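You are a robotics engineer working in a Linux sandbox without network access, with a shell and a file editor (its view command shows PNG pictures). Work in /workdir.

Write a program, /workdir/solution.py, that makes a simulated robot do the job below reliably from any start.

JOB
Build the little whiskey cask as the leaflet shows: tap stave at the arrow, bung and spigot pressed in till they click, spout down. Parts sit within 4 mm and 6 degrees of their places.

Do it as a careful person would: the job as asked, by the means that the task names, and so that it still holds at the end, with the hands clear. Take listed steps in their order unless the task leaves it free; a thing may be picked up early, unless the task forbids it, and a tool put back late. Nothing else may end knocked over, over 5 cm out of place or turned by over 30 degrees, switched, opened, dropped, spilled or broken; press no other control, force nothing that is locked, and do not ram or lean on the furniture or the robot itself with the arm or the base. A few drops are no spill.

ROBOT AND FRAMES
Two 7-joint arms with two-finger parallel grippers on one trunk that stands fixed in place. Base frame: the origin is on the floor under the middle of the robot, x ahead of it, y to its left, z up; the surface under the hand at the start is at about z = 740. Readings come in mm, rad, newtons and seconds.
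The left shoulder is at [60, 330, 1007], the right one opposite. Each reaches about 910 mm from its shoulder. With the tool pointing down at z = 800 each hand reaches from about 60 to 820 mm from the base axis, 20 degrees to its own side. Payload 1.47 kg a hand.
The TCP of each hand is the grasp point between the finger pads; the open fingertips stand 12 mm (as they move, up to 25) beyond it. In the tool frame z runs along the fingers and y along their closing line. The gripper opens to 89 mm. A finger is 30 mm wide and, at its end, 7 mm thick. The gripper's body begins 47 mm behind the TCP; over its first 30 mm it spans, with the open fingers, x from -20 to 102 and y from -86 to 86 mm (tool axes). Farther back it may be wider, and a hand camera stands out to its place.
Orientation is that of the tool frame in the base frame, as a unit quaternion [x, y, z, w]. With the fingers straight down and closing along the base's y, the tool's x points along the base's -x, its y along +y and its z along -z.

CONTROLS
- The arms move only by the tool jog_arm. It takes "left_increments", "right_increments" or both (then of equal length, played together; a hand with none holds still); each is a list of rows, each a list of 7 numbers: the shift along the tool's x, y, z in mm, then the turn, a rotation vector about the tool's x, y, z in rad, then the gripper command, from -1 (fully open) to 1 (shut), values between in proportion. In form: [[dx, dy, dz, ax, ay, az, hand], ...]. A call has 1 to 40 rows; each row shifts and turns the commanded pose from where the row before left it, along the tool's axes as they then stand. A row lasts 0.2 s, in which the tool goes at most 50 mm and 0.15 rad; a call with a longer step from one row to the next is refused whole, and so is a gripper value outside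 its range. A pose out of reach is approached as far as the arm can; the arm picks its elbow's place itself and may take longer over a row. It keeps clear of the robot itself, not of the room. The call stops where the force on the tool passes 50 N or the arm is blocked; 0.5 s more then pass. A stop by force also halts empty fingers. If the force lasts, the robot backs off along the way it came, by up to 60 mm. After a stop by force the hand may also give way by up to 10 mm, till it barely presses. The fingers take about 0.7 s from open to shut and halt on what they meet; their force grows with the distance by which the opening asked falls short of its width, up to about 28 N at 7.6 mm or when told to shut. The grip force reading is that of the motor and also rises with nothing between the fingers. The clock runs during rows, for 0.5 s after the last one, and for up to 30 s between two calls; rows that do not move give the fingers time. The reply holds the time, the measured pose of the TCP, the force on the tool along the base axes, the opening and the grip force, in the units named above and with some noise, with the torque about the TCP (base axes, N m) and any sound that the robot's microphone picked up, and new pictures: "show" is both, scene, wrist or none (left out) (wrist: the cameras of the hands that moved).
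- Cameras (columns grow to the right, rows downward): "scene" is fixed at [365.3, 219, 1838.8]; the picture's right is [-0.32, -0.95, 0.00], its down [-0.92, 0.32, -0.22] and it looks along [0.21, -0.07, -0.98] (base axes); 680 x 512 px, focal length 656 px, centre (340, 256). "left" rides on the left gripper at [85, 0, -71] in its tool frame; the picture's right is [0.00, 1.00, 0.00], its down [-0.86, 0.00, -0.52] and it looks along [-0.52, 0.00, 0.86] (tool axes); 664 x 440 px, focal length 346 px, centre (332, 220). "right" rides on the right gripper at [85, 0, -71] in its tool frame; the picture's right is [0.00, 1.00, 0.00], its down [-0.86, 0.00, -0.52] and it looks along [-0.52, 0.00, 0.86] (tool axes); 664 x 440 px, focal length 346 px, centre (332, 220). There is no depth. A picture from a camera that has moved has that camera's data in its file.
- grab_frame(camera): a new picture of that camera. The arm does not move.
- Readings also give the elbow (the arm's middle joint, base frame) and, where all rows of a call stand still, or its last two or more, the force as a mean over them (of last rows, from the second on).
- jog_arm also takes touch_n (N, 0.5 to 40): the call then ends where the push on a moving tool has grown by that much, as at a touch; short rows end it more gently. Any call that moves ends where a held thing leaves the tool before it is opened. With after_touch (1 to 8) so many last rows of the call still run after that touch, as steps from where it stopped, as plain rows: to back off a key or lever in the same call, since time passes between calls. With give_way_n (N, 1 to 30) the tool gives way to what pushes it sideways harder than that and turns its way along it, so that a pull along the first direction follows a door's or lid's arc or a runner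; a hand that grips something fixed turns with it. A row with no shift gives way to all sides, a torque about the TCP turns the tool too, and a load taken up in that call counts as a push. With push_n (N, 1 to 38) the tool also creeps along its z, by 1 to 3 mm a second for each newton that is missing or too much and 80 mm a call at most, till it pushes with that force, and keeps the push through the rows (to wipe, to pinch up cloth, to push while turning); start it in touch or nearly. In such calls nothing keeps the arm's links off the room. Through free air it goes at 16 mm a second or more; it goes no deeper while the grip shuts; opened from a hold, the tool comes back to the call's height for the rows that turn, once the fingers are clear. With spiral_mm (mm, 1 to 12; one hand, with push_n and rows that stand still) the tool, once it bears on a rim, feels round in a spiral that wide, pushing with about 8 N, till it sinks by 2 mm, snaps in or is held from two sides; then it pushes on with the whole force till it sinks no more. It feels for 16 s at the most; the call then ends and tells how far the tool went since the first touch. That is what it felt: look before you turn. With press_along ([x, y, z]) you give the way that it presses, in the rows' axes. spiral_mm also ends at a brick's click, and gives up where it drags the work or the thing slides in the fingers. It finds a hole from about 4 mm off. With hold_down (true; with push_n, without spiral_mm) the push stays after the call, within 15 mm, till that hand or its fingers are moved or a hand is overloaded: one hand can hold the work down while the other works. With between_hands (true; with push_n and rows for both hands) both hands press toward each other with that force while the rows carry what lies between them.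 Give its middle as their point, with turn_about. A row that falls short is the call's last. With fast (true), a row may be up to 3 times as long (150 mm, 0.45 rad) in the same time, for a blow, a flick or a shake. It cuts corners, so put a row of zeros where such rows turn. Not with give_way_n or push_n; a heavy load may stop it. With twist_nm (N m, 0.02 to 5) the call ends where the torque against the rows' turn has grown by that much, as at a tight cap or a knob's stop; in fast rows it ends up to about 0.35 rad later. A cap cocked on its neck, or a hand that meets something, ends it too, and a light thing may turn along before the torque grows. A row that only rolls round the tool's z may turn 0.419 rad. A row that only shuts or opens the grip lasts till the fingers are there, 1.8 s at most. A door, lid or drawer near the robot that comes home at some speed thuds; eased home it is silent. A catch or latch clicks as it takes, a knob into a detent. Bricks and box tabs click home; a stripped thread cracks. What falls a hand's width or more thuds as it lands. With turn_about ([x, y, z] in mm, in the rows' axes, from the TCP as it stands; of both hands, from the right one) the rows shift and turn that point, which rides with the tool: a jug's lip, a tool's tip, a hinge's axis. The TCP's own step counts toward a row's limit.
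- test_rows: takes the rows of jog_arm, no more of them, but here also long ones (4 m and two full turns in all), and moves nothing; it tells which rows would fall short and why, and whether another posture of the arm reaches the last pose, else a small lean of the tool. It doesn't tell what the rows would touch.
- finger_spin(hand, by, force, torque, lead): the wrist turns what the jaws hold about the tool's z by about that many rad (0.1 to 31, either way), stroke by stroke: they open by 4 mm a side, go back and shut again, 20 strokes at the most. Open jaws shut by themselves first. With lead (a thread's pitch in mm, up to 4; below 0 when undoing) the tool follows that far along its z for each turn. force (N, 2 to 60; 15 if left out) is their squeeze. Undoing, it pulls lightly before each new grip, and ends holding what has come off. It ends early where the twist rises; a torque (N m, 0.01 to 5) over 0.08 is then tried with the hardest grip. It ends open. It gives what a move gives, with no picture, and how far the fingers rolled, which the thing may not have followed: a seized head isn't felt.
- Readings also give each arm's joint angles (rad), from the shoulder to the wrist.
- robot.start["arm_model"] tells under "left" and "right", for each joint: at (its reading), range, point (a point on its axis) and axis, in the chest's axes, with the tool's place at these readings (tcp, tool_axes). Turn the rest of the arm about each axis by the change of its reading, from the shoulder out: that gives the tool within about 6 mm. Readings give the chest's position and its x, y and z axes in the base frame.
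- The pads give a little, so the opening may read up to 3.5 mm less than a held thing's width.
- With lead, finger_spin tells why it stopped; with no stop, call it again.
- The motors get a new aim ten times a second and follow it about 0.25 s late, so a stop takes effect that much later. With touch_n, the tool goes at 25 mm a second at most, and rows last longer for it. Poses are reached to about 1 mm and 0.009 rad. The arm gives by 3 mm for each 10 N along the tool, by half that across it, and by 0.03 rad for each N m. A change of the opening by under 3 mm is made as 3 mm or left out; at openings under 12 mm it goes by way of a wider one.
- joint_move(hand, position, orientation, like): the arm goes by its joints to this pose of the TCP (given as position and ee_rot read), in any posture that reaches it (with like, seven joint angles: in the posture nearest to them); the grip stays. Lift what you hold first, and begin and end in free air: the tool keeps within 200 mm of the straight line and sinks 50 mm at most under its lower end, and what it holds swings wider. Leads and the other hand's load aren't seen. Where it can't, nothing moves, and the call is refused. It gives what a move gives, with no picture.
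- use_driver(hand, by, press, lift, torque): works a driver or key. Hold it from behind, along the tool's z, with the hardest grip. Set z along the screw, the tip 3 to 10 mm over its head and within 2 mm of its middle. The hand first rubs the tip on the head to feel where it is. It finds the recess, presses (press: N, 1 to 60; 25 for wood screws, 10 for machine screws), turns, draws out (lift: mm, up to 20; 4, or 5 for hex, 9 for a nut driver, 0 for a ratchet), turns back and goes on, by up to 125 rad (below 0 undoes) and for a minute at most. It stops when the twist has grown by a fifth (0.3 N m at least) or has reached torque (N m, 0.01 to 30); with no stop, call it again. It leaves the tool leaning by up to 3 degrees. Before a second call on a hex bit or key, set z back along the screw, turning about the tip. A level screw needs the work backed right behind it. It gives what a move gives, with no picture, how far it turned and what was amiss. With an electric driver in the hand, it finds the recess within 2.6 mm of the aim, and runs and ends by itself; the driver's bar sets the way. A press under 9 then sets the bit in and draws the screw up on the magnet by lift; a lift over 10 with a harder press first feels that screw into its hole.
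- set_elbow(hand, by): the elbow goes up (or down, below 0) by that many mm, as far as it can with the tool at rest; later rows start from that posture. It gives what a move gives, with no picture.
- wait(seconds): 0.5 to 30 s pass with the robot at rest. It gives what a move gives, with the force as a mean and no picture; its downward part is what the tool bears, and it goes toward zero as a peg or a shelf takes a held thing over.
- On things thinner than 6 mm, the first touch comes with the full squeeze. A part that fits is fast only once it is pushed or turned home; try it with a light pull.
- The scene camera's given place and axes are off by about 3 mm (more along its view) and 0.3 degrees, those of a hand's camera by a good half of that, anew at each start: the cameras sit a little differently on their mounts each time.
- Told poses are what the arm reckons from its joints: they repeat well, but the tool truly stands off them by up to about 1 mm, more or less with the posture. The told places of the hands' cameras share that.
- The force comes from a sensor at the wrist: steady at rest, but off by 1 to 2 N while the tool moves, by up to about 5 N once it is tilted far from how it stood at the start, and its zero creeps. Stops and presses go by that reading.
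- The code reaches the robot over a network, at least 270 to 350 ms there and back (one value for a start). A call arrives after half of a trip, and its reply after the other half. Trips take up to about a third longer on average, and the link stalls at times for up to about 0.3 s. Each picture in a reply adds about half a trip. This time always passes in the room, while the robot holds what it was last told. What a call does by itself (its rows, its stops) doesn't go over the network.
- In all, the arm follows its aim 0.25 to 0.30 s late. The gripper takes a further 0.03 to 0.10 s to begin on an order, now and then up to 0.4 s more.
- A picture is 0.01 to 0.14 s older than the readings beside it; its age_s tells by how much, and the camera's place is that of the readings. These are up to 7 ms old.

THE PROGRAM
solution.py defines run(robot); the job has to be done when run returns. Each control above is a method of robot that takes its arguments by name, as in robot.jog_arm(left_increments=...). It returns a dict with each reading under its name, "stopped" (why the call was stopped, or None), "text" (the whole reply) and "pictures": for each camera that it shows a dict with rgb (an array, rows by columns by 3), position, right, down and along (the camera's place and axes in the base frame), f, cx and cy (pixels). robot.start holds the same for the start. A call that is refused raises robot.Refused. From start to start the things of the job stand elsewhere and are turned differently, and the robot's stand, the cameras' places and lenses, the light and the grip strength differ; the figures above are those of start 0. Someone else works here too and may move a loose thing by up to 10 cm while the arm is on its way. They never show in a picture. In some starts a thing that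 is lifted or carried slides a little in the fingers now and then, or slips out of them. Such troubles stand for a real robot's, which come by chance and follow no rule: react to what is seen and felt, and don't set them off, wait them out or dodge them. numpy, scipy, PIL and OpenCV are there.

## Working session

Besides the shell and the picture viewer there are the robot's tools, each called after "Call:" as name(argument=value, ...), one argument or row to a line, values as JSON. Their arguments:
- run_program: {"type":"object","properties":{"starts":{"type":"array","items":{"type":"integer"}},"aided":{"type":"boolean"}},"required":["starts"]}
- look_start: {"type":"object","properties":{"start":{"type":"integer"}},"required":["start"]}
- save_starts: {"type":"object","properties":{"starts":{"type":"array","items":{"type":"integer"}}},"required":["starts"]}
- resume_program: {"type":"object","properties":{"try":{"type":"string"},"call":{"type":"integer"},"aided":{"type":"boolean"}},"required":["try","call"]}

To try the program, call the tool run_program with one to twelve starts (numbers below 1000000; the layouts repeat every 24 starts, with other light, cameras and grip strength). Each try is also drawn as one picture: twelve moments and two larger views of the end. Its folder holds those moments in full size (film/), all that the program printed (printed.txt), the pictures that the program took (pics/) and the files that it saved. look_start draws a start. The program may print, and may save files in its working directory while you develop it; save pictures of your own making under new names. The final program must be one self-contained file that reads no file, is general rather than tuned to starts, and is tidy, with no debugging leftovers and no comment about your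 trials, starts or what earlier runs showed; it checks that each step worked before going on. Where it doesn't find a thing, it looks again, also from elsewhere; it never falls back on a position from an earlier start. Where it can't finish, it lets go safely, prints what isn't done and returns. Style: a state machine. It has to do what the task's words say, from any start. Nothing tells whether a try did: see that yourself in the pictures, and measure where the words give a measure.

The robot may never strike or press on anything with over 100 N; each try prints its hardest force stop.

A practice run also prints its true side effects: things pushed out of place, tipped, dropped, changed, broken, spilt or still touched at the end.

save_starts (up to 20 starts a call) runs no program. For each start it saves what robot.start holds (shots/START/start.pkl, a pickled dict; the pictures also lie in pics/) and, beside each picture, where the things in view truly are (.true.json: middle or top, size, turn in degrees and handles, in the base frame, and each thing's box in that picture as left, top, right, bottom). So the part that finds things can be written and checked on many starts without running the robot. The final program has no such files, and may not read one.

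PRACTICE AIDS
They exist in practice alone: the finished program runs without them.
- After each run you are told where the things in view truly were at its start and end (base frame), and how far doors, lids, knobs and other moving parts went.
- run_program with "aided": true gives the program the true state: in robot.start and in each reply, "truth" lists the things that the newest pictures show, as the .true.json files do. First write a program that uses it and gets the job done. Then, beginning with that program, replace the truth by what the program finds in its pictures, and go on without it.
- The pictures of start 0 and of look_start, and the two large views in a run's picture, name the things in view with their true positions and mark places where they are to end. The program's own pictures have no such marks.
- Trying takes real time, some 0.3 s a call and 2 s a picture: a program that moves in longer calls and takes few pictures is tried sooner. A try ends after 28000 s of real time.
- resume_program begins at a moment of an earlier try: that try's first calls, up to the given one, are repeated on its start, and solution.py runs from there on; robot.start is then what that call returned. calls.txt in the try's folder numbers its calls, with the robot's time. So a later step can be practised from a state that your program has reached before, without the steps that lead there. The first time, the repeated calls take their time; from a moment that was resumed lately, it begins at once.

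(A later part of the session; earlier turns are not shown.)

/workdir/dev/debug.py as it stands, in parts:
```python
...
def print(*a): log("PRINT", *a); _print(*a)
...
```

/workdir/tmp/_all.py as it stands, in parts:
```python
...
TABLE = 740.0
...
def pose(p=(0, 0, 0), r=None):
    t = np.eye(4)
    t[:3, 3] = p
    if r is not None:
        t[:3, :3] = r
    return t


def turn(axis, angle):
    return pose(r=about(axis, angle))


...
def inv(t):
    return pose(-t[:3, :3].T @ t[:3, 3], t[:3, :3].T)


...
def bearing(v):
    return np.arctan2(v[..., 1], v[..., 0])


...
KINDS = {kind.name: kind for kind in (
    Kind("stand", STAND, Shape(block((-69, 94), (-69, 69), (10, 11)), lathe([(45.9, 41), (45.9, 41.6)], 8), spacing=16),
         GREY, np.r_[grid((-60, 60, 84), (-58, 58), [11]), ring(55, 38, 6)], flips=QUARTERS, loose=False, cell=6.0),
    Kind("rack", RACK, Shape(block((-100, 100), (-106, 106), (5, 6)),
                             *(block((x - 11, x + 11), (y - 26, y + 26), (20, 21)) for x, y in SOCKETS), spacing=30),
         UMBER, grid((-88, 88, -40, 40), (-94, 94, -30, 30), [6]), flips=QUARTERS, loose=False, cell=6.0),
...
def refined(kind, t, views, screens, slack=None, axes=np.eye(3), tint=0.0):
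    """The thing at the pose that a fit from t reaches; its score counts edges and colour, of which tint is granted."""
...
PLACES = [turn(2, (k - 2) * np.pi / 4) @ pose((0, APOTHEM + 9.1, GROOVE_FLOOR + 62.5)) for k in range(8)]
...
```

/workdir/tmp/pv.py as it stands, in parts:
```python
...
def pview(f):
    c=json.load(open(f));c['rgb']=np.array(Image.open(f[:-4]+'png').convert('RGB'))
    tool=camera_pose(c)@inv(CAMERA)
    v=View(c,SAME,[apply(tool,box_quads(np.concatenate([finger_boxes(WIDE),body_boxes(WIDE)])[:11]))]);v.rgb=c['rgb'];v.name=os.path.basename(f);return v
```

```bash
cd /workdir; ls runs/033_start509/film; ls runs/033_start509/pics | awk -F_ '{print $1}' | sort -u | tr '\n' ' ' | cut -c1-200; echo; ls runs/033_start509/pics | tail -4; grep grab runs/033_start509/calls.txt | awk '{n++; if ($1>955 && $1<1125) printf "%d:%s ", n, $1}'; cat tmp/pv.py | head -30
```

```text
00_0s.png
01_81s.png
02_152s.png
03_239s.png
04_378s.png
05_588s.png
06_942s.png
07_1162s.png
08_1429s.png
09_1762s.png
10_2171s.png
11_2648s.png
000 002 004 007 009 012 016 018 021 023 026 028 031 033 036 040 043 045 048 050 067 068 069 075 076 085 086 090 092 095 1000 1001 1004 1006 1008 1010 1020 1026 1027 1028 1030 1031 104 108 109 1093 109

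992_right.json
992_right.png
993_left.json
993_left.png
280:961 281:962 282:963 283:965 284:966 285:1027 286:1029 287:1031 288:1033 289:1035 290:1039 291:1041 292:1043 293:1045 294:1047 295:1049 296:1052 297:1055 298:1107 299:1109 300:1111 301:1113 302:1115 303:1119 304:1121 305:1123 """views from the pics folder of a plain run"""
from st import *
import json
from PIL import Image
def pics(run):
    return sorted((int(os.path.basename(f).split('_')[0]),f) for f in glob.glob('/workdir/runs/%s/pics/*.json'%run) if 'scene' not in f)
def pview(f):
    c=json.load(open(f));c['rgb']=np.array(Image.open(f[:-4]+'png').convert('RGB'))
    tool=camera_pose(c)@inv(CAMERA)
    v=View(c,SAME,[apply(tool,box_quads(np.concatenate([finger_boxes(WIDE),body_boxes(WIDE)])[:11]))]);v.rgb=c['rgb'];v.name=os.path.basename(f);return v
```

```bash
cd /workdir; ls runs/033_start509/pics | grep png | sort -n | awk -F_ '$1>900 && $1<1130' | tr '\n' ' '
```

```text
901_left.png 908_right.png 909_left.png 912_left.png 915_left.png 925_right.png 934_right.png 935_left.png 937_right.png 938_left.png 946_right.png 947_left.png 973_left.png 975_left.png 977_left.png 985_right.png 987_right.png 988_left.png 992_right.png 993_left.png 1000_right.png 1001_left.png 1004_left.png 1006_left.png 1008_left.png 1010_left.png 1020_right.png 1026_right.png 1027_right.png 1028_left.png 1030_right.png 1031_left.png 1093_right.png 1095_right.png 1097_right.png 1099_right.png 1101_right.png 1105_left.png 1107_left.png 1109_left.png 1111_left.png 1113_left.png 1115_left.png 1118_left.png 1121_left.png 
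```

View /workdir/runs/033_start509/film.png

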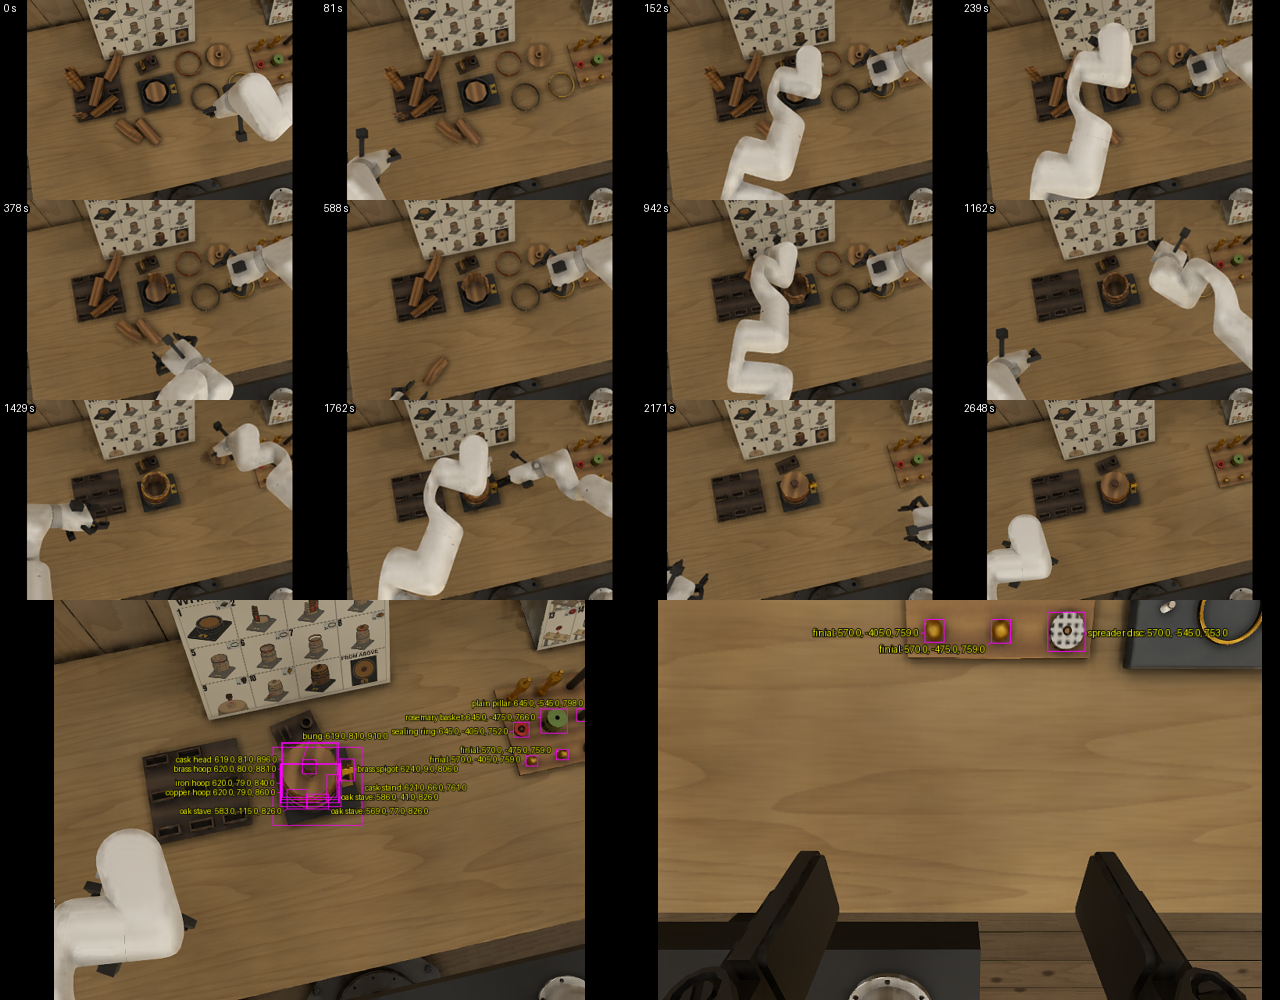

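```bash
cd /workdir; python3 - <<'E'
from PIL import Image
n=['1020_right','1026_right','1027_right','1030_right','1093_right','1095_right']
W=Image.new('RGB',(664*3,440*2))
for i,k in enumerate(n):
    W.paste(Image.open(f'runs/033_start509/pics/{k}.png'),(664*(i%3),440*(i//3)))
W.save('tmp/m.png')
E
```

```text
(no output)
```

View /workdir/tmp/m.png

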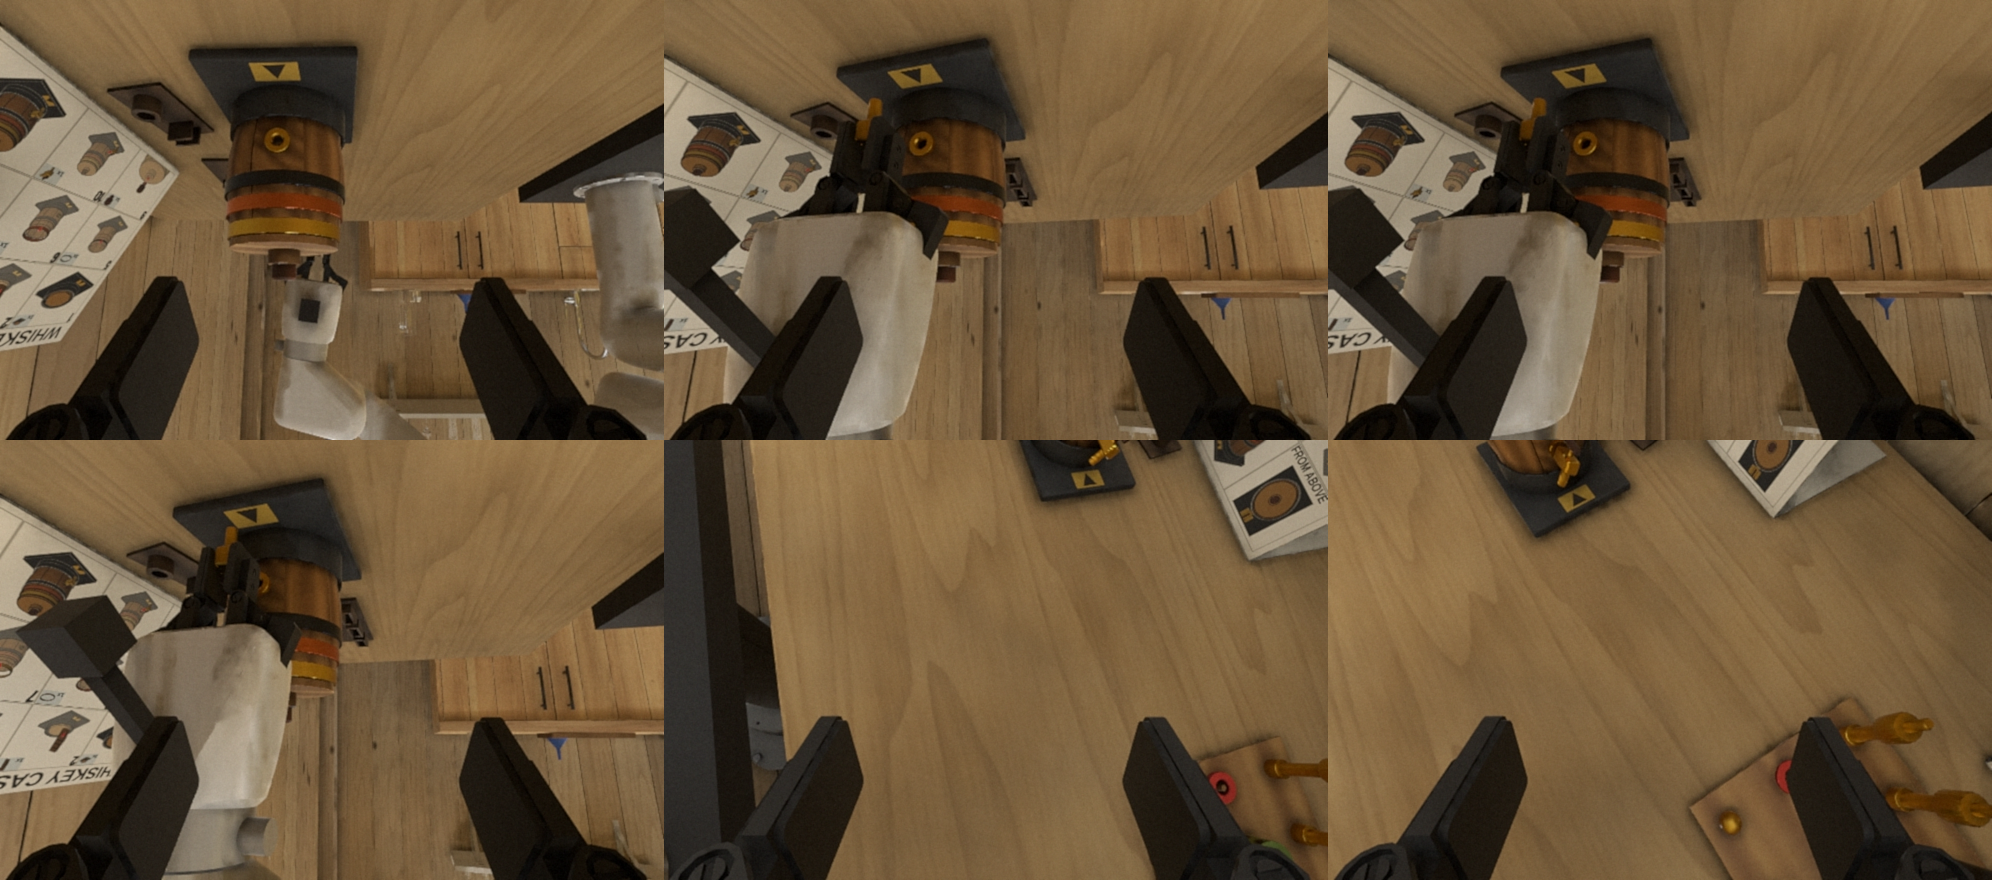

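```bash
cd /workdir; ls runs/033_start509/pics | grep png | sort -n | awk -F_ '$1>1121 && $1<1330' | tr '\n' ' '
```

```text
1174_right.png 1176_right.png 1178_right.png 1181_right.png 1183_right.png 1187_left.png 1189_left.png 1191_left.png 1193_left.png 1195_left.png 1197_left.png 1200_left.png 1204_left.png 1260_left.png 1262_left.png 1267_right.png 1269_right.png 1271_right.png 1273_right.png 1275_right.png 1278_left.png 1280_left.png 1282_left.png 1284_left.png 1286_left.png 1288_left.png 1291_right.png 1293_right.png 1295_right.png 1297_right.png 1299_right.png 1302_left.png 1304_left.png 1306_left.png 1308_left.png 1310_left.png 1312_left.png 1314_right.png 1316_right.png 1318_right.png 1321_left.png 1324_left.png 1326_left.png 1328_left.png 
```

```bash
cd /workdir; python3 - <<'E'
from PIL import Image
n=['1118_left','1121_left','1200_left','1204_left','1260_left','1262_left']
W=Image.new('RGB',(664*3,440*2))
for i,k in enumerate(n):
    W.paste(Image.open(f'runs/033_start509/pics/{k}.png').crop((166,110,498,330)).resize((664,440),Image.LANCZOS),(664*(i%3),440*(i//3)))
W.save('tmp/m.png')
E
```

```text
(no output)
```

View /workdir/tmp/m.png

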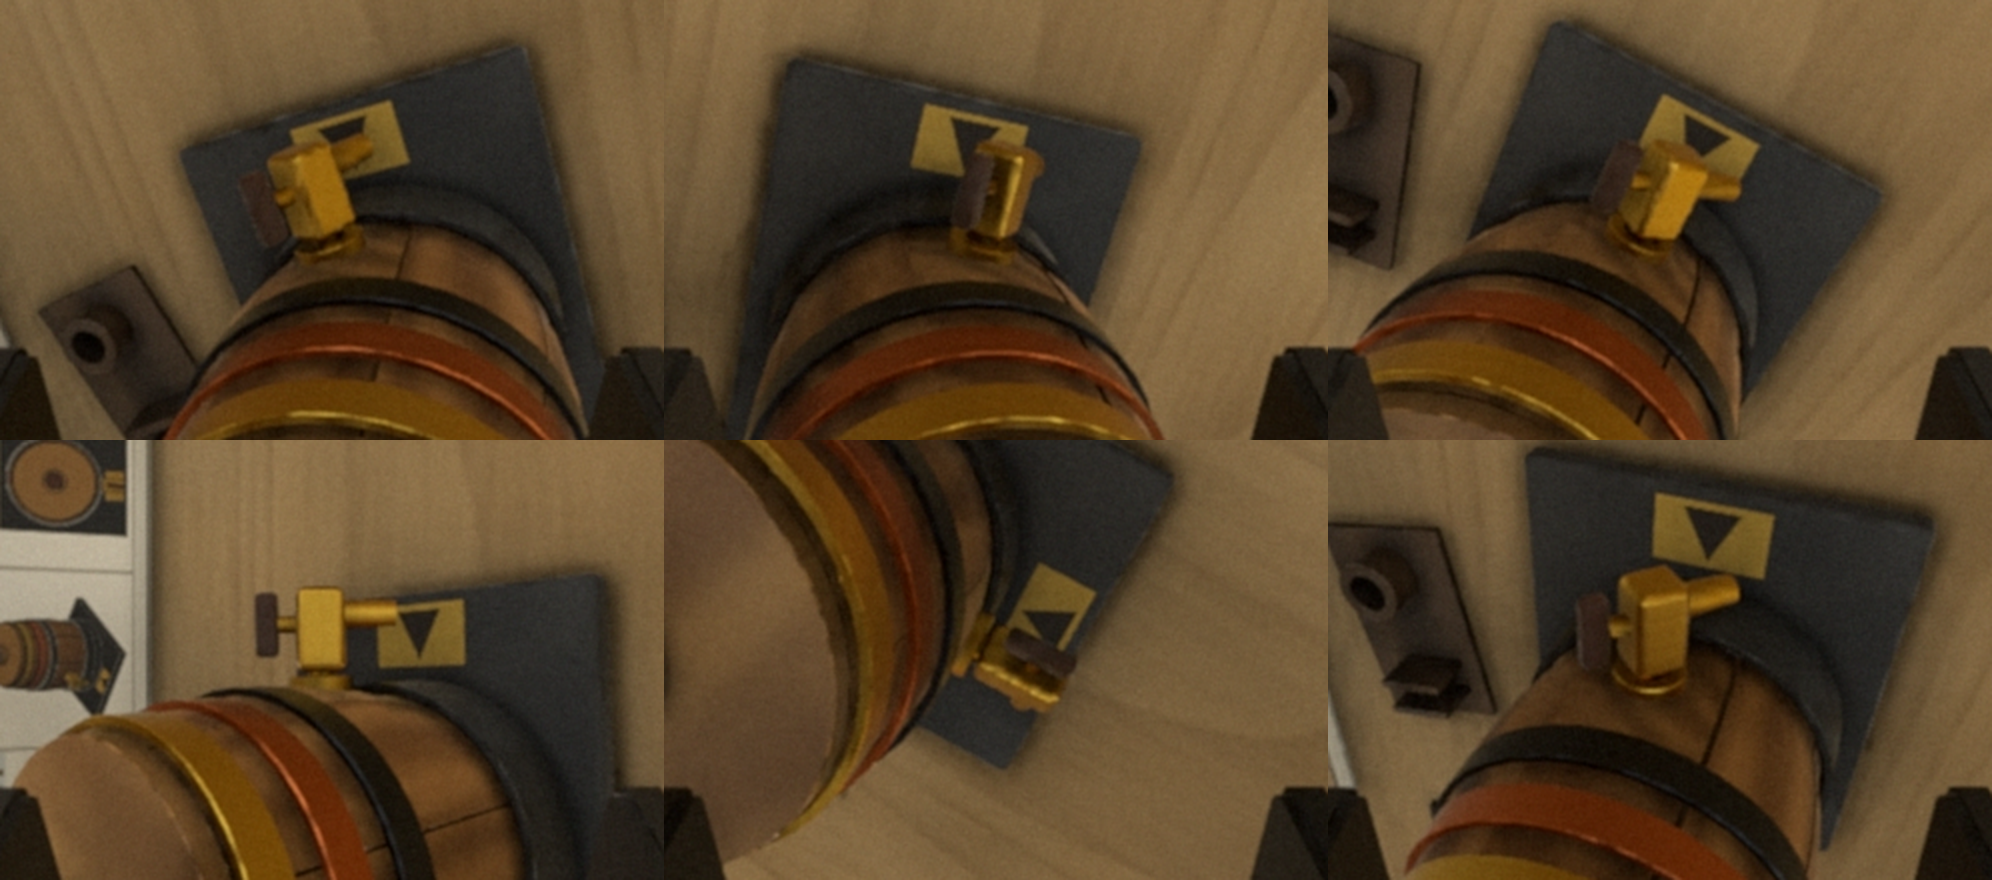

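```bash
cd /workdir/tmp; cat st.py | head -40; cat > t80.py <<'E'
from pv import *
d='/workdir/runs/033_start509/pics/'
allv=[pview(d+k+'.json') for k in ['1118_left','1121_left','1200_left','1204_left','1260_left','1262_left']]
st=None
for a in np.arange(-1.8,-1.2,0.05):
    t=pose((620,79,TABLE))@turn(2,a)
    s=refined(KINDS['stand'],t,allv,np.zeros((0,4,3)))
    if st is None or s.score>st.score: st=s
print(st.pose[:3,3].round(1),bearing(st.pose[:3,0]),st.score)
for k in (0,2,4):
    vs=allv[k:k+2]
    best=None
    for r in np.arange(-1,1.01,0.2):
        t=st.pose@PLACES[13]@turn(0,r)
        s=refined(KINDS['spigot'],t,vs,np.zeros((0,4,3)))
        if best is None or s.score>best.score: best=s
    rel=inv(st.pose@PLACES[13])@best.pose
    print(k,round(best.score,2),rel[:3,3].round(1),np.degrees(Rotation.from_matrix(rel[:3,:3]).as_rotvec()).round(1))
E
SEE=1 timeout 300 python3 t80.py
```

```text
"""load a dumped state into a dry job"""
from dry import *
def state(run,n):
    r=Fake();j=Job(r);r.job=j;r.state=None
    st,_,d,arms,fixed,loose,built=pickle.load(open('/workdir/runs/%s/state%04d.pkl'%(run,n),'rb'));un=lambda p:Thing(KINDS[p[0]],p[1],p[2])
    j.left.reading.update(d.pop("reading")); j.hand=getattr(j,d.pop("hand")); j.action=Grasp(SAME,0,0,d.pop("final"))
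    j.__dict__.update(d); j.home=d.get("home",{12:d.get("bung_home",12 in built),13:13 in built}); j.fixed={p[0]:un(p) for p in fixed}; j.loose=[un(p) for p in loose]; j.built={k:un(p) for k,p in built.items()}
    j.set_bounds()
    for a in (j.left,j.right):
        a.camera,a.mount,a.post,a.aim,a.opening,held,a.held_width=arms[a.side][:7]; a.held=held and un(held)
    return j,st
def view(run,n):
    d=pickle.load(open('/workdir/runs/%s/v%03d.pkl'%(run,n),'rb'));t=d['told'];rgb=cv2.imdecode(d['png'],1)
    c=d.get('lens') or LENS(run,d['side'])
    v=View(dict(position=t[:3,3],along=t[:3,2],right=t[:3,0],rgb=rgb,f=c[0],cx=c[1],cy=c[2]),inv(t)@d['pose'],[d['screens']]);v.rgb=rgb;v.d=d
    return v
def LENS(run,side):
    import json
    for f in sorted(glob.glob('/workdir/runs/%s/pics/*%s*.json'%(run,side))):
        c=json.load(open(f));return c['f'],c['cx'],c['cy']
def views(run,a,b):
    ns=sorted(int(os.path.basename(f)[1:-4]) for f in glob.glob('/workdir/runs/%s/v*.pkl'%run));return [view(run,n) for n in ns if a<=n<=b]
def states(run): return sorted(int(os.path.basename(f)[5:-4]) for f in glob.glob('/workdir/runs/%s/state*.pkl'%run))
[620.6  78.7 740. ] -1.5313970746894794 0.14528439674276092
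0 0.48 [-2.9 -1.1  2.9] [38.  -4.2  0.9]
2 0.51 [-1.1 -1.2  2.6] [50.9 -0.5 -2.1]
4 0.46 [-2.9 -1.5  5.2] [45.8 -2.4 -1.5]
```

```bash
cd /workdir; cat src/60_grasp.py
```

```text
# ---------------------------------------------------------------- ways to take hold of a thing

TIP_GAP = 1.2
FAIR = 20.0  # grasps that cost more are a last resort
RUN_UP = 6.0  # between the fingertips and a thing that they are to push
FRONTMOST, LEFTMOST = 340, 530  # things are put no nearer to the bench's edges
SPAN = 62.0  # between two fingertips that press on a thing to slide it


class Grasp:
    """A way to hold a thing: the tool's pose in the thing's frame, the width it closes to, and what speaks against it.

    From a final grasp the thing can go into its place; from any other it has to be set down and taken anew.
    """

    def __init__(self, t, width, cost, final):
        self.pose, self.width, self.cost, self.final = t, width, cost, final
        self.opening = self.posture = self.above = self.poses = None


class Slide:
    """A way to slide a lying thing to a goal pose: pushed from behind, or pressed under two fingertips."""

    def __init__(self, shift, goal, cost, posture, above, poses, opening, pushed):
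        self.shift, self.goal, self.cost, self.posture, self.above = shift, goal, cost, posture, above
        self.poses, self.opening, self.pushed = poses, opening, pushed


def pinch(point, across, way, width, cost=0.0, final=False):
    """The two grasps that close along across and reach along way with their fingertips to the point."""
    for sign in (1, -1):
        t = pose(point, frame(way, np.cross(sign * np.asarray(across, float), way)))
        yield Grasp(backed(t, fingertip(width)), width, cost, final)


def leaning(corner, ahead, lean, width, cost, final):
    """Grasps from above that lean in a level direction, given by the fingertips' lower corner."""
    edge = np.cos(lean) * ahead + np.sin(lean) * Z
    return pinch(corner + 15.6 * edge * (1 if lean >= 0 else -1), np.cross(Z, ahead),
                 np.sin(lean) * ahead - np.cos(lean) * Z,
                 width, cost, final)


def spun(grasps, count):
    return [Grasp(turn(2, 2 * np.pi * k / count) @ g.pose, g.width, g.cost, g.final)
            for g in grasps for k in range(count)]


def stave_grasps(aside):
    """By the faces of its top, so far aside of its middle, to set it in; by its edges or faces to move it."""
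    grasps = [g for depth in (27, 21) for g in pinch((aside, -2.7, 62.5 - depth), Y, -Z, 11.6, (27 - depth) / 8, True)]
    for lean in rad([10, 30, 45, 60, 75, 90, 110, 130, 150]):
        for face, height in itertools.product((1, -1), (-44, -30, -18, -10, -3, 4, 11, 18, 25, 32, 40)):
            way = face * np.sin(lean) * Y - np.cos(lean) * Z
            cost = 1.5 + abs(height) / 80 + 0.8 * np.sin(lean) ** 4
            for grasp in pinch((0, 2, height) + way * (12 / max(np.sin(lean), 0.5)), X, way,
                               44.0 - abs(height) / 14, cost):
                rolls = (0, -0.12, 0.12, -0.24, 0.24) if np.sin(lean) > 0.8 else (0,)
                grasps += [Grasp(turn(2, roll) @ grasp.pose, grasp.width, cost + 10 * abs(roll), False)
                           for roll in rolls]
    # Shallow ones, to lay down a stave that stands upside down.
    for face, height, depth in itertools.product((1, -1), (-44, -30), (0, -3, -6, -9, -12)):
        way = face * np.sin(2.25) * Y - np.cos(2.25) * Z
        grasps += pinch((0, 2, height) + way * depth, X, way, 44.0 - abs(height) / 14, 3 - depth / 6)
    for lean, height in itertools.product(rad([-130, -80, -50, -25, 0, 25, 50, 80, 130]), (46, 16, -3, -40)):
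        way = np.sin(lean) * X - np.cos(lean) * Z
        grasps += pinch((0, -2, height) + way * 10, Y, way, 15.0 - abs(height) / 14, 1.8)
    return grasps


def hoop_grasps(radius):
    """By the wall."""
    return spun([g for lean in rad([0, -8, 8, -15, 15]) for g in
                 leaning(np.array([radius - 2.2, 15.6 * np.cos(lean) * (-1 if lean >= 0 else 1), 2.6 - 5 * abs(lean)]),
                         Y, lean, 4.4, 8 * abs(lean), True)], 16)


def head_grasps():
    """By the knob; or, to turn it over, by the plug on its underside."""
    grasps = [g for lean in rad([0, 12, 24, 36, 48]) for g in
              leaning(np.array([0, -max(2.3, 15.6 - 26 * lean), 15.6]), Y, lean, 31.8, 1.5 * lean, True)]
    for lean in rad([38, 50, 62]):
        grasps += [Grasp(turn(0, np.pi) @ g.pose, g.width, g.cost, False)
                   for g in leaning(-6.7 * Z, Y, lean, 81.5, 2, False)]
    return spun(grasps, 12)


def bung_grasps():
    """By the cap, the fingers clear of the shank, to set it in; else across its middle or by its ends."""
    grasps = []
    for lean in rad([0, 15, 30, 45, 60, 75]):
        grasps += leaning(np.array([0, -max(4, 15.6 - 22 * lean), 1.5 - 6 * lean]), Y, lean, 23.4, 1.2 * lean, True)
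    for lean in rad([45, 70, 90, 110, 135, 160, 180]):
        way = np.sin(lean) * Y - np.cos(lean) * Z
        grasps += pinch(6.5 * Z + 9 * way, X, way, 23.4, 1.5)
    for aside in (-10, 10):
        grasps += pinch((0, 9, 6.5 + aside), X, Y, 23.4, 2)
    for aside in (0, -8, 8, -13, 13):
        grasps += pinch((aside, 8, 0.5), Z, Y, 29, 1.8 + abs(aside) / 10)
    return spun(grasps, 24)


def spigot_grasps():
    """By its body, clear of the shank, to set it in; else by any two sides that face away from each other."""
    grasps = []
    for lean, back in itertools.product(rad([0, 8, 16, 24, 32]), (0, 6, 12)):
        corner = np.array([-3 - back - 31.2 * np.cos(lean), 0, -6.4])
        grasps += leaning(corner, X, lean, 15.6, back / 10 + lean, True)
    for (x, z), across, width, cost in (((-13.5, 0), Y, 15.6, 1.5), ((-4.8, 0), X, 44.4, 2.5), ((-8, 7), Z, 29.1, 5),
                                        ((-21.4, -0.8), Z, 44.5, 5), ((-15.4, 17.7), X, 21.8, 5), ((9, 0), Z, 8.8, 7),
                                        ((-21.4, -16), X, 8.6, 7)):
        for way, aside in itertools.product(ring(1, 0, 16) @ frame(across, np.roll(across, 1)).T, (0, -7, 7, -14, 14)):
            point = (x, 0, z) + 6 * way + aside * np.cross(across, way)
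            grasps += pinch(point, across, way, width, cost + abs(aside) / 6)
    # Lying, by its handle's ends, so that it can be stood up.
    for lean, ahead, height in itertools.product(rad([24, 32, 40]), (Y, -Y), (9.5, 11.5)):
        corner = (-15.4 * X + (6.2 - 31.2 * np.cos(lean)) * ahead
                  + (height + 14 * np.tan(lean) - 31.2 * np.sin(lean)) * Z)
        grasps += leaning(corner, ahead, lean, 21.8, 2 - lean, False)
    return grasps


@functools.cache
def grasps_of(kind, aside=0.0):
    makers = {"stave": lambda: stave_grasps(aside), "hoop": lambda: hoop_grasps(kind.box[1, 0]),
              "head": head_grasps, "bung": bung_grasps, "spigot": spigot_grasps}
    return makers[kind.family]()


def squared(kind, t):
    """A tool's pose in a round thing's frame, spun so that it closes along the thing's x."""
    return turn(2, -bearing(t[:3, 1])) @ t if kind.round else t


def bite(kind, grasp):
    """The grasp centred on what lies between its pads, with the poorness of that hold added to its cost; or None."""
    points, tip = apply(inv(grasp.pose), kind.skin), fingertip(grasp.width)
    points = points[(np.abs(points[:, 0]) < 16.5) & (np.abs(points[:, 1]) < grasp.width / 2 + 7)
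                    & (points[:, 2] < tip + 0.7) & (points[:, 2] > tip - 39)]
    sure = points[(np.abs(points[:, 0]) < 14.5) & (points[:, 2] < tip - 2.2)]
    if len(sure) < 10:
        return None
    low, high = sure[:, 1].min(), sure[:, 1].max()
    give = 1.5 if kind.family == "hoop" else 0.45
    patches = [sure[np.abs(sure[:, 1] - side) < give][:, ::2] for side in (low, high)]
    spread = min(norm(np.ptp(patch, axis=0)) for patch in patches)
    depth = min(tip - patch[:, 1].min() for patch in patches)
    gaps = np.maximum(patches[0].min(0) - patches[1].max(0), patches[1].min(0) - patches[0].max(0))
    askew = norm(np.maximum(0, gaps))
    snag = np.ptp(points[:, 1]) - (high - low)  # by how much wider it is just at the pads' edges
    if (snag > 3 or askew > 2 + (grasp.width > 30) * grasp.width * abs(grasp.pose[1, 1]) * (kind.family == "stave")
            or not -7 < high - low - grasp.width < 3):
        return None
    cost = grasp.cost + 6 / (spread + 2) + 0.2 * max(0, 7 - depth) + max(0, snag - give)
    on_slopes = high - low < grasp.width - {"stave": 4 if grasp.width > 30 else 7, "bung": 1.5}.get(kind.family, 7)
    cost += FAIR * on_slopes
    return Grasp(grasp.pose @ pose(Y * (low + high) / 2), high - low, cost, grasp.final)


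def fitted_in(thing, grasp, room):
    """The grasp drawn back as far as the fingers need, with the widest opening that has room; or None."""
    best, steepness = None, max(0.4, -(thing.pose @ grasp.pose)[2, 2])
    for play in (16, 9, 5):
        g, opening = grasp.pose, min(WIDE, grasp.width + play)
        for _ in range(5):
            gap = room.fingers(thing.pose @ g, opening, grasp.width - 2)
            if gap > TIP_GAP - 0.1:
                break
            g = backed(g, max((TIP_GAP - gap) / steepness, 1.5 * (gap < 0.5)))
        held = bite(thing.kind,
                    Grasp(g, grasp.width, grasp.cost + 0.15 * grasp.final * apart(g, grasp.pose)[0], grasp.final))
        if held is None:
            continue
        tool, held.opening = thing.pose @ held.pose, min(WIDE, held.width + play)
        beside = min(room.fingers(backed(tool, by), held.opening) for by in (3, 20, 45))
        if room.fingers(tool, held.opening, held.width - 2) > 0.6 and beside > 0.8:
            held.cost += 4 / min(beside, 3.5) + 4 / play - 0.43
            if best is None or held.cost < best.cost:
                best = held
            if beside > 3:
                break
    return best


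def way_out(thing, room, tool, width):
    """The first shift by which the thing comes free of its neighbours: upward, or else out from under them; or None."""
    near = apply(inv(thing.pose), room.patch(thing.middle, thing.kind.size / 2 + 50, fine=True).T)
    low, high = thing.kind.box + (2.0 if thing.kind.size < 100 else 4.0) * np.array([[1], [-1]])
    if thing.kind.family == "stave":
        high[1] = 0.5

    def inside(points):
        within = (points > low) & (points < high)
        if thing.kind.family == "hoop":
            return within[..., 2] & (np.abs(norm(points[..., :2]) - thing.kind.box[1, 0] - 1) < 2)
        return within.all(-1)

    def passes(shifts):
        return inside(near - (shifts @ thing.pose[:3, :3])[:, None]).any(0).sum() < 3

    near = near[~inside(near) & (norm(near) < thing.kind.size / 2 + 55)]
    steps, ways = np.arange(3, 40, 3)[:, None], [Z, -tool[:3, 2], thing.pose[:3, 2] * np.sign(thing.pose[2, 2])]
    for way in ways[::-1] if thing.tilt < 0.3 else ways:
        if way[2] > 0.4 and passes(steps * way):
            return 25 * way
    if thing.kind.size < 100 and np.mean(room.buried(thing.skin) > 2) < 0.08:
        return 25 * Z  # its corners lie beside its neighbours, not under them
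    for length, angle in itertools.product((24, 48), np.arange(8) * np.pi / 4):
        shift = length * heading(bearing(-thing.pose[:3, 0]) + angle) + Z
        if (passes(np.r_[steps / 39 * shift, shift + 2 * steps * Z])
                and all(room.fingers(t, width) > 0.5 for t in line(tool, shifted(tool, shift), 8))):
            return shift
    return None


def with_moves(arm, thing, grasp, room):
    """Adds the moves in and out to a fitted grasp; gives whether the arm can make them."""
    tool, kind = thing.pose @ grasp.pose, thing.kind
    gap = min(room.body(backed(tool, by), grasp.opening) for by in (0, 35, 70))
    own = min(box_distance(body_boxes(grasp.width), grasp.pose, kind.dots.T, 7) - 3,
              *(box_distance(finger_boxes(grasp.opening), backed(grasp.pose, by), kind.skin.T, 4) for by in (0, 8, 16)))
    shift = way_out(thing, room, tool, grasp.width) if gap > 1.5 and own > 0.3 else None
    if shift is None:
        return False
    grasp.above, free = backed(tool, 75), shifted(tool, shift)
    inward = unit((arm.chain.shoulder - tool[:3, 3]) * (1, 1, 0))
    for rise, back in ((50, 0), (50, 15), (90, 0), (90, 30), (130, 0), (130, 40), (50, 0)):
        grasp.poses = [tool, free, shifted(free, rise * Z + back * inward)]
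        if room.load(grasp.poses[2], Thing(kind, inv(grasp.pose))) > 20 and arm.chain.slack(grasp.poses[2]) > 8:
            break
    gap = min(gap, *(room.body(t, grasp.width) for t in line(tool, grasp.poses[2], 35)))
    grasp.posture, cost = arm.posture(room, grasp.above, grasp.poses) if gap > 1.5 else (None, np.inf)
    grasp.cost += cost + 4 / np.clip(gap, 1.5, 12) + 4 / max(own, 0.3) - 1.33
    return grasp.posture is not None


def best_grasp(arm, thing, grasps, room, finish, ceiling=np.inf):
    """The cheapest grasp that the arm can take, counting what finish says it costs to go on from it; or None."""
    tools = thing.pose @ np.array([grasp.pose for grasp in grasps])
    possible = (tools[:, 2, 2] < -0.25) & (arm.chain.slack(tools @ pose(-3 * Z)) > 0)
    queue = [(grasps[k].cost + 1.2 + arm.shuns(tools[k]), k, 0, grasps[k]) for k in np.flatnonzero(possible)]
    heapq.heapify(queue)
    while queue and queue[0][0] < ceiling:
        _, k, stage, grasp = heapq.heappop(queue)
        if stage == 0:
            grasp = fitted_in(thing, grasp, room) if room.body(backed(tools[k], 12), grasp.width + 5, 5) > 0 else None
            if grasp is None:
                continue
            grasp.cost += arm.shuns(tools[k])
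        elif stage == 1:
            if not with_moves(arm, thing, grasp, room):
                continue
        elif stage == 2:
            grasp.cost += finish(grasp)
        else:
            return grasp
        heapq.heappush(queue, (grasp.cost, k, stage + 1, grasp))
    return None


def touches(points, thing, within):
    return thing.kind.tree.query(apply(inv(thing.pose), points), distance_upper_bound=within)[0] < within


def propped_by(thing, others):
    """Whether the thing would stay as it is with only the bench and these others to rest on."""
    skin = thing.skin[::2]
    touching = skin[:, 2] < TABLE + 2.5
    for other in others:
        if norm(other.middle - thing.middle) < (other.kind.size + thing.kind.size) / 2:
            touching |= touches(skin, other, 2.8)
    toward = (skin[touching] - thing.middle)[:, :2] @ ring(1, 0, 12)[:, :2].T
    return touching.any() and toward.max(0).min() > -1.5


# ---------------------------------------------------------------- sliding a thing to where it can be taken

def slid(thing, angle, shift, share=1.0):
    """The motion that turns a thing about its upright middle and shifts it."""
    return pose(thing.middle + share * shift) @ turn(2, share * angle) @ pose(-thing.middle)


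def press_points(thing, shift):
    """Pairs of points on top of a lying thing for two fingertips, with a cost for each pair."""
    if thing.kind.family == "stave":
        across = unit(np.cross(thing.pose[:3, 2], Z))
        pairs = [(apply(thing.pose, np.outer((middle - SPAN / 2, middle + SPAN / 2), Z))
                  - 7 * across * (across @ unit(shift)),
                  abs(middle) / 25) for middle in (0, -22, 22)]
    else:
        radius = thing.kind.box[1, 0] - (1.2 if thing.kind.family == "hoop" else 10)
        pairs = [(thing.middle + radius * heading(angle + np.arcsin(SPAN / 2 / radius) * np.array([-1, 1])), 0)
                 for angle in np.arange(8) * np.pi / 4]
    skin = thing.skin
    for points, cost in pairs:
        points[:, 2] = [skin[norm((skin - point)[:, :2]) < 3, 2].max(initial=0) for point in points]
        if abs(points[0, 2] - points[1, 2]) < 0.4 * SPAN and points[:, 2].min() > TABLE:
            yield points, cost


def drag_moves(arm, thing, angle, shift, room):
    """The handiest Slide that turns and shifts the thing so under two fingertips, or None."""
    count = int(max(norm(shift) / 3, abs(angle) / 0.055)) + 1
    motions = np.array([slid(thing, angle, shift, k / count) for k in range(count + 1)])
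    options, best = [], None
    for (a, b), cost in press_points(thing, shift):
        along = unit(b - a)
        aside = unit(np.cross(along, Z))
        for lean, sign in itertools.product(rad([-52, -36, -20, 20, 36, 52]), (1, -1)):
            way = np.sin(lean) * aside + np.cos(lean) * np.cross(along, aside)
            r = frame(way, np.cross(sign * along, way))
            tool = pose((a + b) / 2, r) @ pose((15.5 * np.sign(r[2, 0]), 0, -fingertip(SPAN - 7)))
            options.append((cost + abs(abs(lean) - 0.5) + arm.shuns(tool), motions @ tool))
    for cost, poses in sorted(options, key=lambda option: option[0]):
        if (best is None or cost < best.cost) and arm.chain.slack(poses).min() > 4:
            some = list(poses[np.unique(np.linspace(0, count, 5).astype(int))])
            above, away = (shifted(backed(t, 45), 35 * Z) for t in (poses[0], poses[-1]))
            if all(room.fingers(t, SPAN - 7) > 2 and room.body(t, SPAN - 7) > 6 for t in [above, *some, away]):
                q, extra = arm.posture(room, above, some + [away])
                if q is not None and (best is None or cost + extra < best.cost):
                    best = Slide(shift, motions[-1] @ thing.pose, cost + extra, q, above,
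                                 [*poses, away], SPAN - 7, False)
    return best if best and best.cost < 6 else None


@functools.cache
def finger_ends(opening):
    points = surface_points(box_quads(finger_boxes(opening)), 2.0)
    return points[points[:, 2] > fingertip(opening) - 32]


def push_poses(thing, shift, room):
    """Tool poses with the fingertips RUN_UP behind the end or edge of a thing, with their cost and opening."""
    way, under = unit(shift), thing.middle * (1, 1, 0)
    axes = np.c_[way, np.cross(Z, way), Z]
    skin = (thing.skin - under) @ axes
    back = skin[skin[:, 0] < skin[:, 0].min() + 3]
    leans = rad([0, -18, 18, -34, 34, -48, 48])
    stances = [(lean, turn(1, lean), opening) for lean in leans
               for opening in ((45.0,) if np.ptp(skin[:, 1]) > 80 else (0.0, 14.0))]
    stances += [(lean, turn(0, lean) @ turn(2, np.pi / 2), 0.0) for lean in leans]
    for (lean, stance, opening), half in itertools.product(stances, QUARTERS[::2]):
        r = (stance @ turn(0, np.pi) @ half)[:3, :3]
        tips = finger_ends(opening) @ r.T
        for floor in (TABLE, TABLE + 6):
            height = floor + 2.2 - tips[:, 2].min()
            level = tips[(tips[:, 2] + height > back[:, 2].min() - 3) & (tips[:, 2] + height < back[:, 2].max() + 1)]
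            front = level[level[:, 0] > level[:, 0].max(initial=-np.inf) - 2]
            if len(front) and np.ptp(front[:, 1]) > 9:
                place = (back[:, 0].min() - RUN_UP - front[:, 0].max(),
                         -(front[:, 1].min() + front[:, 1].max()) / 2, height)
                tool = pose(under + axes @ place, axes @ r)
                if all(room.fingers(t, opening) > 1.5
                       for t in [tool, *line(tool, shifted(tool, shift + RUN_UP * way), 15)]):
                    yield abs(lean) + 20 / np.ptp(front[:, 1]), tool, opening
                    break


def push_moves(arm, thing, shift, room):
    """The handiest Slide that pushes a thing so far along or across itself, or None."""
    best = None
    for cost, start, opening in sorted(push_poses(thing, shift, room), key=lambda option: option[0]):
        cost, end = cost + arm.shuns(start), shifted(start, shift + RUN_UP * unit(shift))
        above, away = (shifted(backed(t, 25), 45 * Z) for t in (start, shifted(end, -RUN_UP * unit(shift))))
        poses = [start, end, away]
        if (best is None or cost < best.cost) and arm.chain.slack(np.array([above, *poses])).min() > 4:
            own = min(box_distance(finger_boxes(opening), inv(thing.pose) @ t, thing.kind.skin.T, 3)
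                      for t in line(above, start, 8))
            if own > 1 and all(room.body(t, opening) > 6 for t in [above, *line(start, end, 30), *poses]):
                q, extra = arm.posture(room, above, poses)
                if q is not None and (best is None or cost + extra < best.cost):
                    best = Slide(shift, shifted(thing.pose, shift), cost + extra, q, above, poses, opening, True)
    return best if best and best.cost < 8 else None


def detours(arm, thing, room):
    """For shifts of a lying thing in 10 mm steps: how far it has to go on, round the things, to be well in reach."""
    shifts = grid(*[np.arange(-300, 301, 10)] * 2, [0]).reshape(61, 61, 3)
    footprint = thinned(thing.dots * (1, 1, 0), 12) + (TABLE + 3) * Z
    blocked = (room.buried(footprint + shifts[:, :, None]) > 0).sum(2) > 2
    lengths = 3 * np.maximum(0, norm((thing.middle + shifts - arm.chain.shoulder)[..., :2]) - 650) + 3e3 * blocked
    for _ in range(90):
        lengths = np.minimum(lengths, cv2.erode(lengths, np.ones((3, 3), np.uint8)) + 10 + 60 * blocked)
    return lengths


def slides_of(arm, thing, grasps, room):
    """The slides that nothing bars: the cost of the grasp promised, gain, effort, and the turn, shift and manner.

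    A slide gains by bringing the thing on toward the arm, and by getting it clear of other parts.
    """
    stave, small = thing.kind.family == "stave", thing.kind.size < 100
    dots = apply(thing.pose, thing.kind.dots * (0.85 if stave else 1, 1, 1))  # a stave's edges may brush past things
    fixtures = Room([other for other in room.things if not other.kind.loose], room.points, room.balls)
    parts = cKDTree(np.concatenate([[-Z]] + [other.dots for other in room.things if other.kind.loose]))
    touched = np.vstack([other.middle for other in room.things
                         if other.kind.loose and touches(thing.skin[::2], other, 4).any()]
                        + [room.points[touches(room.points, thing, 7)]])
    lengths, leeway = detours(arm, thing, fixtures), {r: max(2.5, r.buried(dots).max() + 1) for r in (room, fixtures)}
    tips = np.array([apply(g.pose, grid((-12, 12), (-g.width / 2 - 8, g.width / 2 + 8), [fingertip(g.width) - 7]))
                     for g in grasps])
    held, costs = np.array([g.pose for g in grasps]), np.array([g.cost for g in grasps])

    def plight(points, shift):
        return (lengths[tuple(np.round(shift[:2] / 10).astype(int) + 30)]
                + 6 * np.clip(25 - parts.query(points[::4])[0].min(), 0, 20))

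    def strands(angle, shift):
        """Whether it could end near the bench's edges, or take a part that it touches along, out of reach."""
        (x, y), away = thing.middle[:2], norm((touched - arm.chain.shoulder)[:, :2])
        if x + shift[0] < min(x, FRONTMOST) or y + shift[1] > max(y, LEFTMOST):
            return True
        return (len(touched)
                and (angle or (norm((touched + shift - arm.chain.shoulder)[:, :2]) > np.maximum(750, away + 3)).any()))

    # Pressed fingertips draw a thing only over the bare bench, and turn it for certain only where it rocks under both.
    on_bench = fixtures.buried(thing.middle * (1, 1, 0) + (TABLE + 3) * Z) < 0
    turning = 1 if stave and thing.pose[2, 1] < 0 else 5
    ways = ring(1, 0, 12) @ about(2, bearing(thing.pose[:3, 0 if thing.kind.family == "spigot" else 2])).T
    square, lanes = ways[::3], [way for other in fixtures.things for way in ring(1, 0, 4) @ other.pose[:3, :3].T]
    pushes = [*ways, *lanes] if small else square if stave else []
    moves = [(0, length * way, True) for length in (14, 35, 70, 110) for way in pushes]
    moves += [(angle, shift, False) for angle in rad([0, -30, 30, -55, 55] if stave else [0]) if on_bench and not small
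              for shift in [np.zeros(3)] + [length * way for length in (14, 35, 70, 110) for way in ways]]
    for angle, shift, pushed in moves:
        path = np.array([apply(slid(thing, angle, shift, share), dots) for share in np.linspace(0.1, 1, 10)])
        if ((angle or shift.any()) and not strands(angle, shift)
                and all(((r.buried(path) > most).sum(1) <= 2).all() for r, most in leeway.items())):
            goal = slid(thing, angle, shift) @ thing.pose
            tools = goal @ held
            fine = ((arm.chain.slack(tools) > 12) & (tools[:, 2, 2] < -0.55)
                    & (room.buried(apply(goal, tips)).max(1) < 0))
            promise = costs[fine].min() + 6 / np.sqrt(fine.sum()) if fine.any() else np.inf
            effort = turning * abs(angle) + norm(shift) / 70 + 2 * (not pushed or (square @ unit(shift)).max() < 0.99)
            yield promise, plight(dots, 0 * shift) - plight(path[-1], shift), effort, (angle, shift, pushed)


def best_slide(arm, thing, grasps, room, plan, least):
    """A slide after which plan finds a grasp; failing that, one of some length that gains at least so much; or None."""
    def feasible(ranked):
        for _, (angle, shift, pushed) in sorted(ranked, key=lambda option: option[0])[:70]:
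            slide = push_moves(arm, thing, shift, room) if pushed else drag_moves(arm, thing, angle, shift, room)
            yield from [slide] if slide else []

    options = list(slides_of(arm, thing, grasps, room))
    for slide in itertools.islice(feasible((promise + effort, move)
                                           for promise, _, effort, move in options if promise < np.inf), 12):
        if plan(Thing(thing.kind, slide.goal)) is not None:
            return slide
    return next(feasible((effort - gain / 10, move)
                         for _, gain, effort, move in options if gain > least and norm(move[1]) > 30), None)
```

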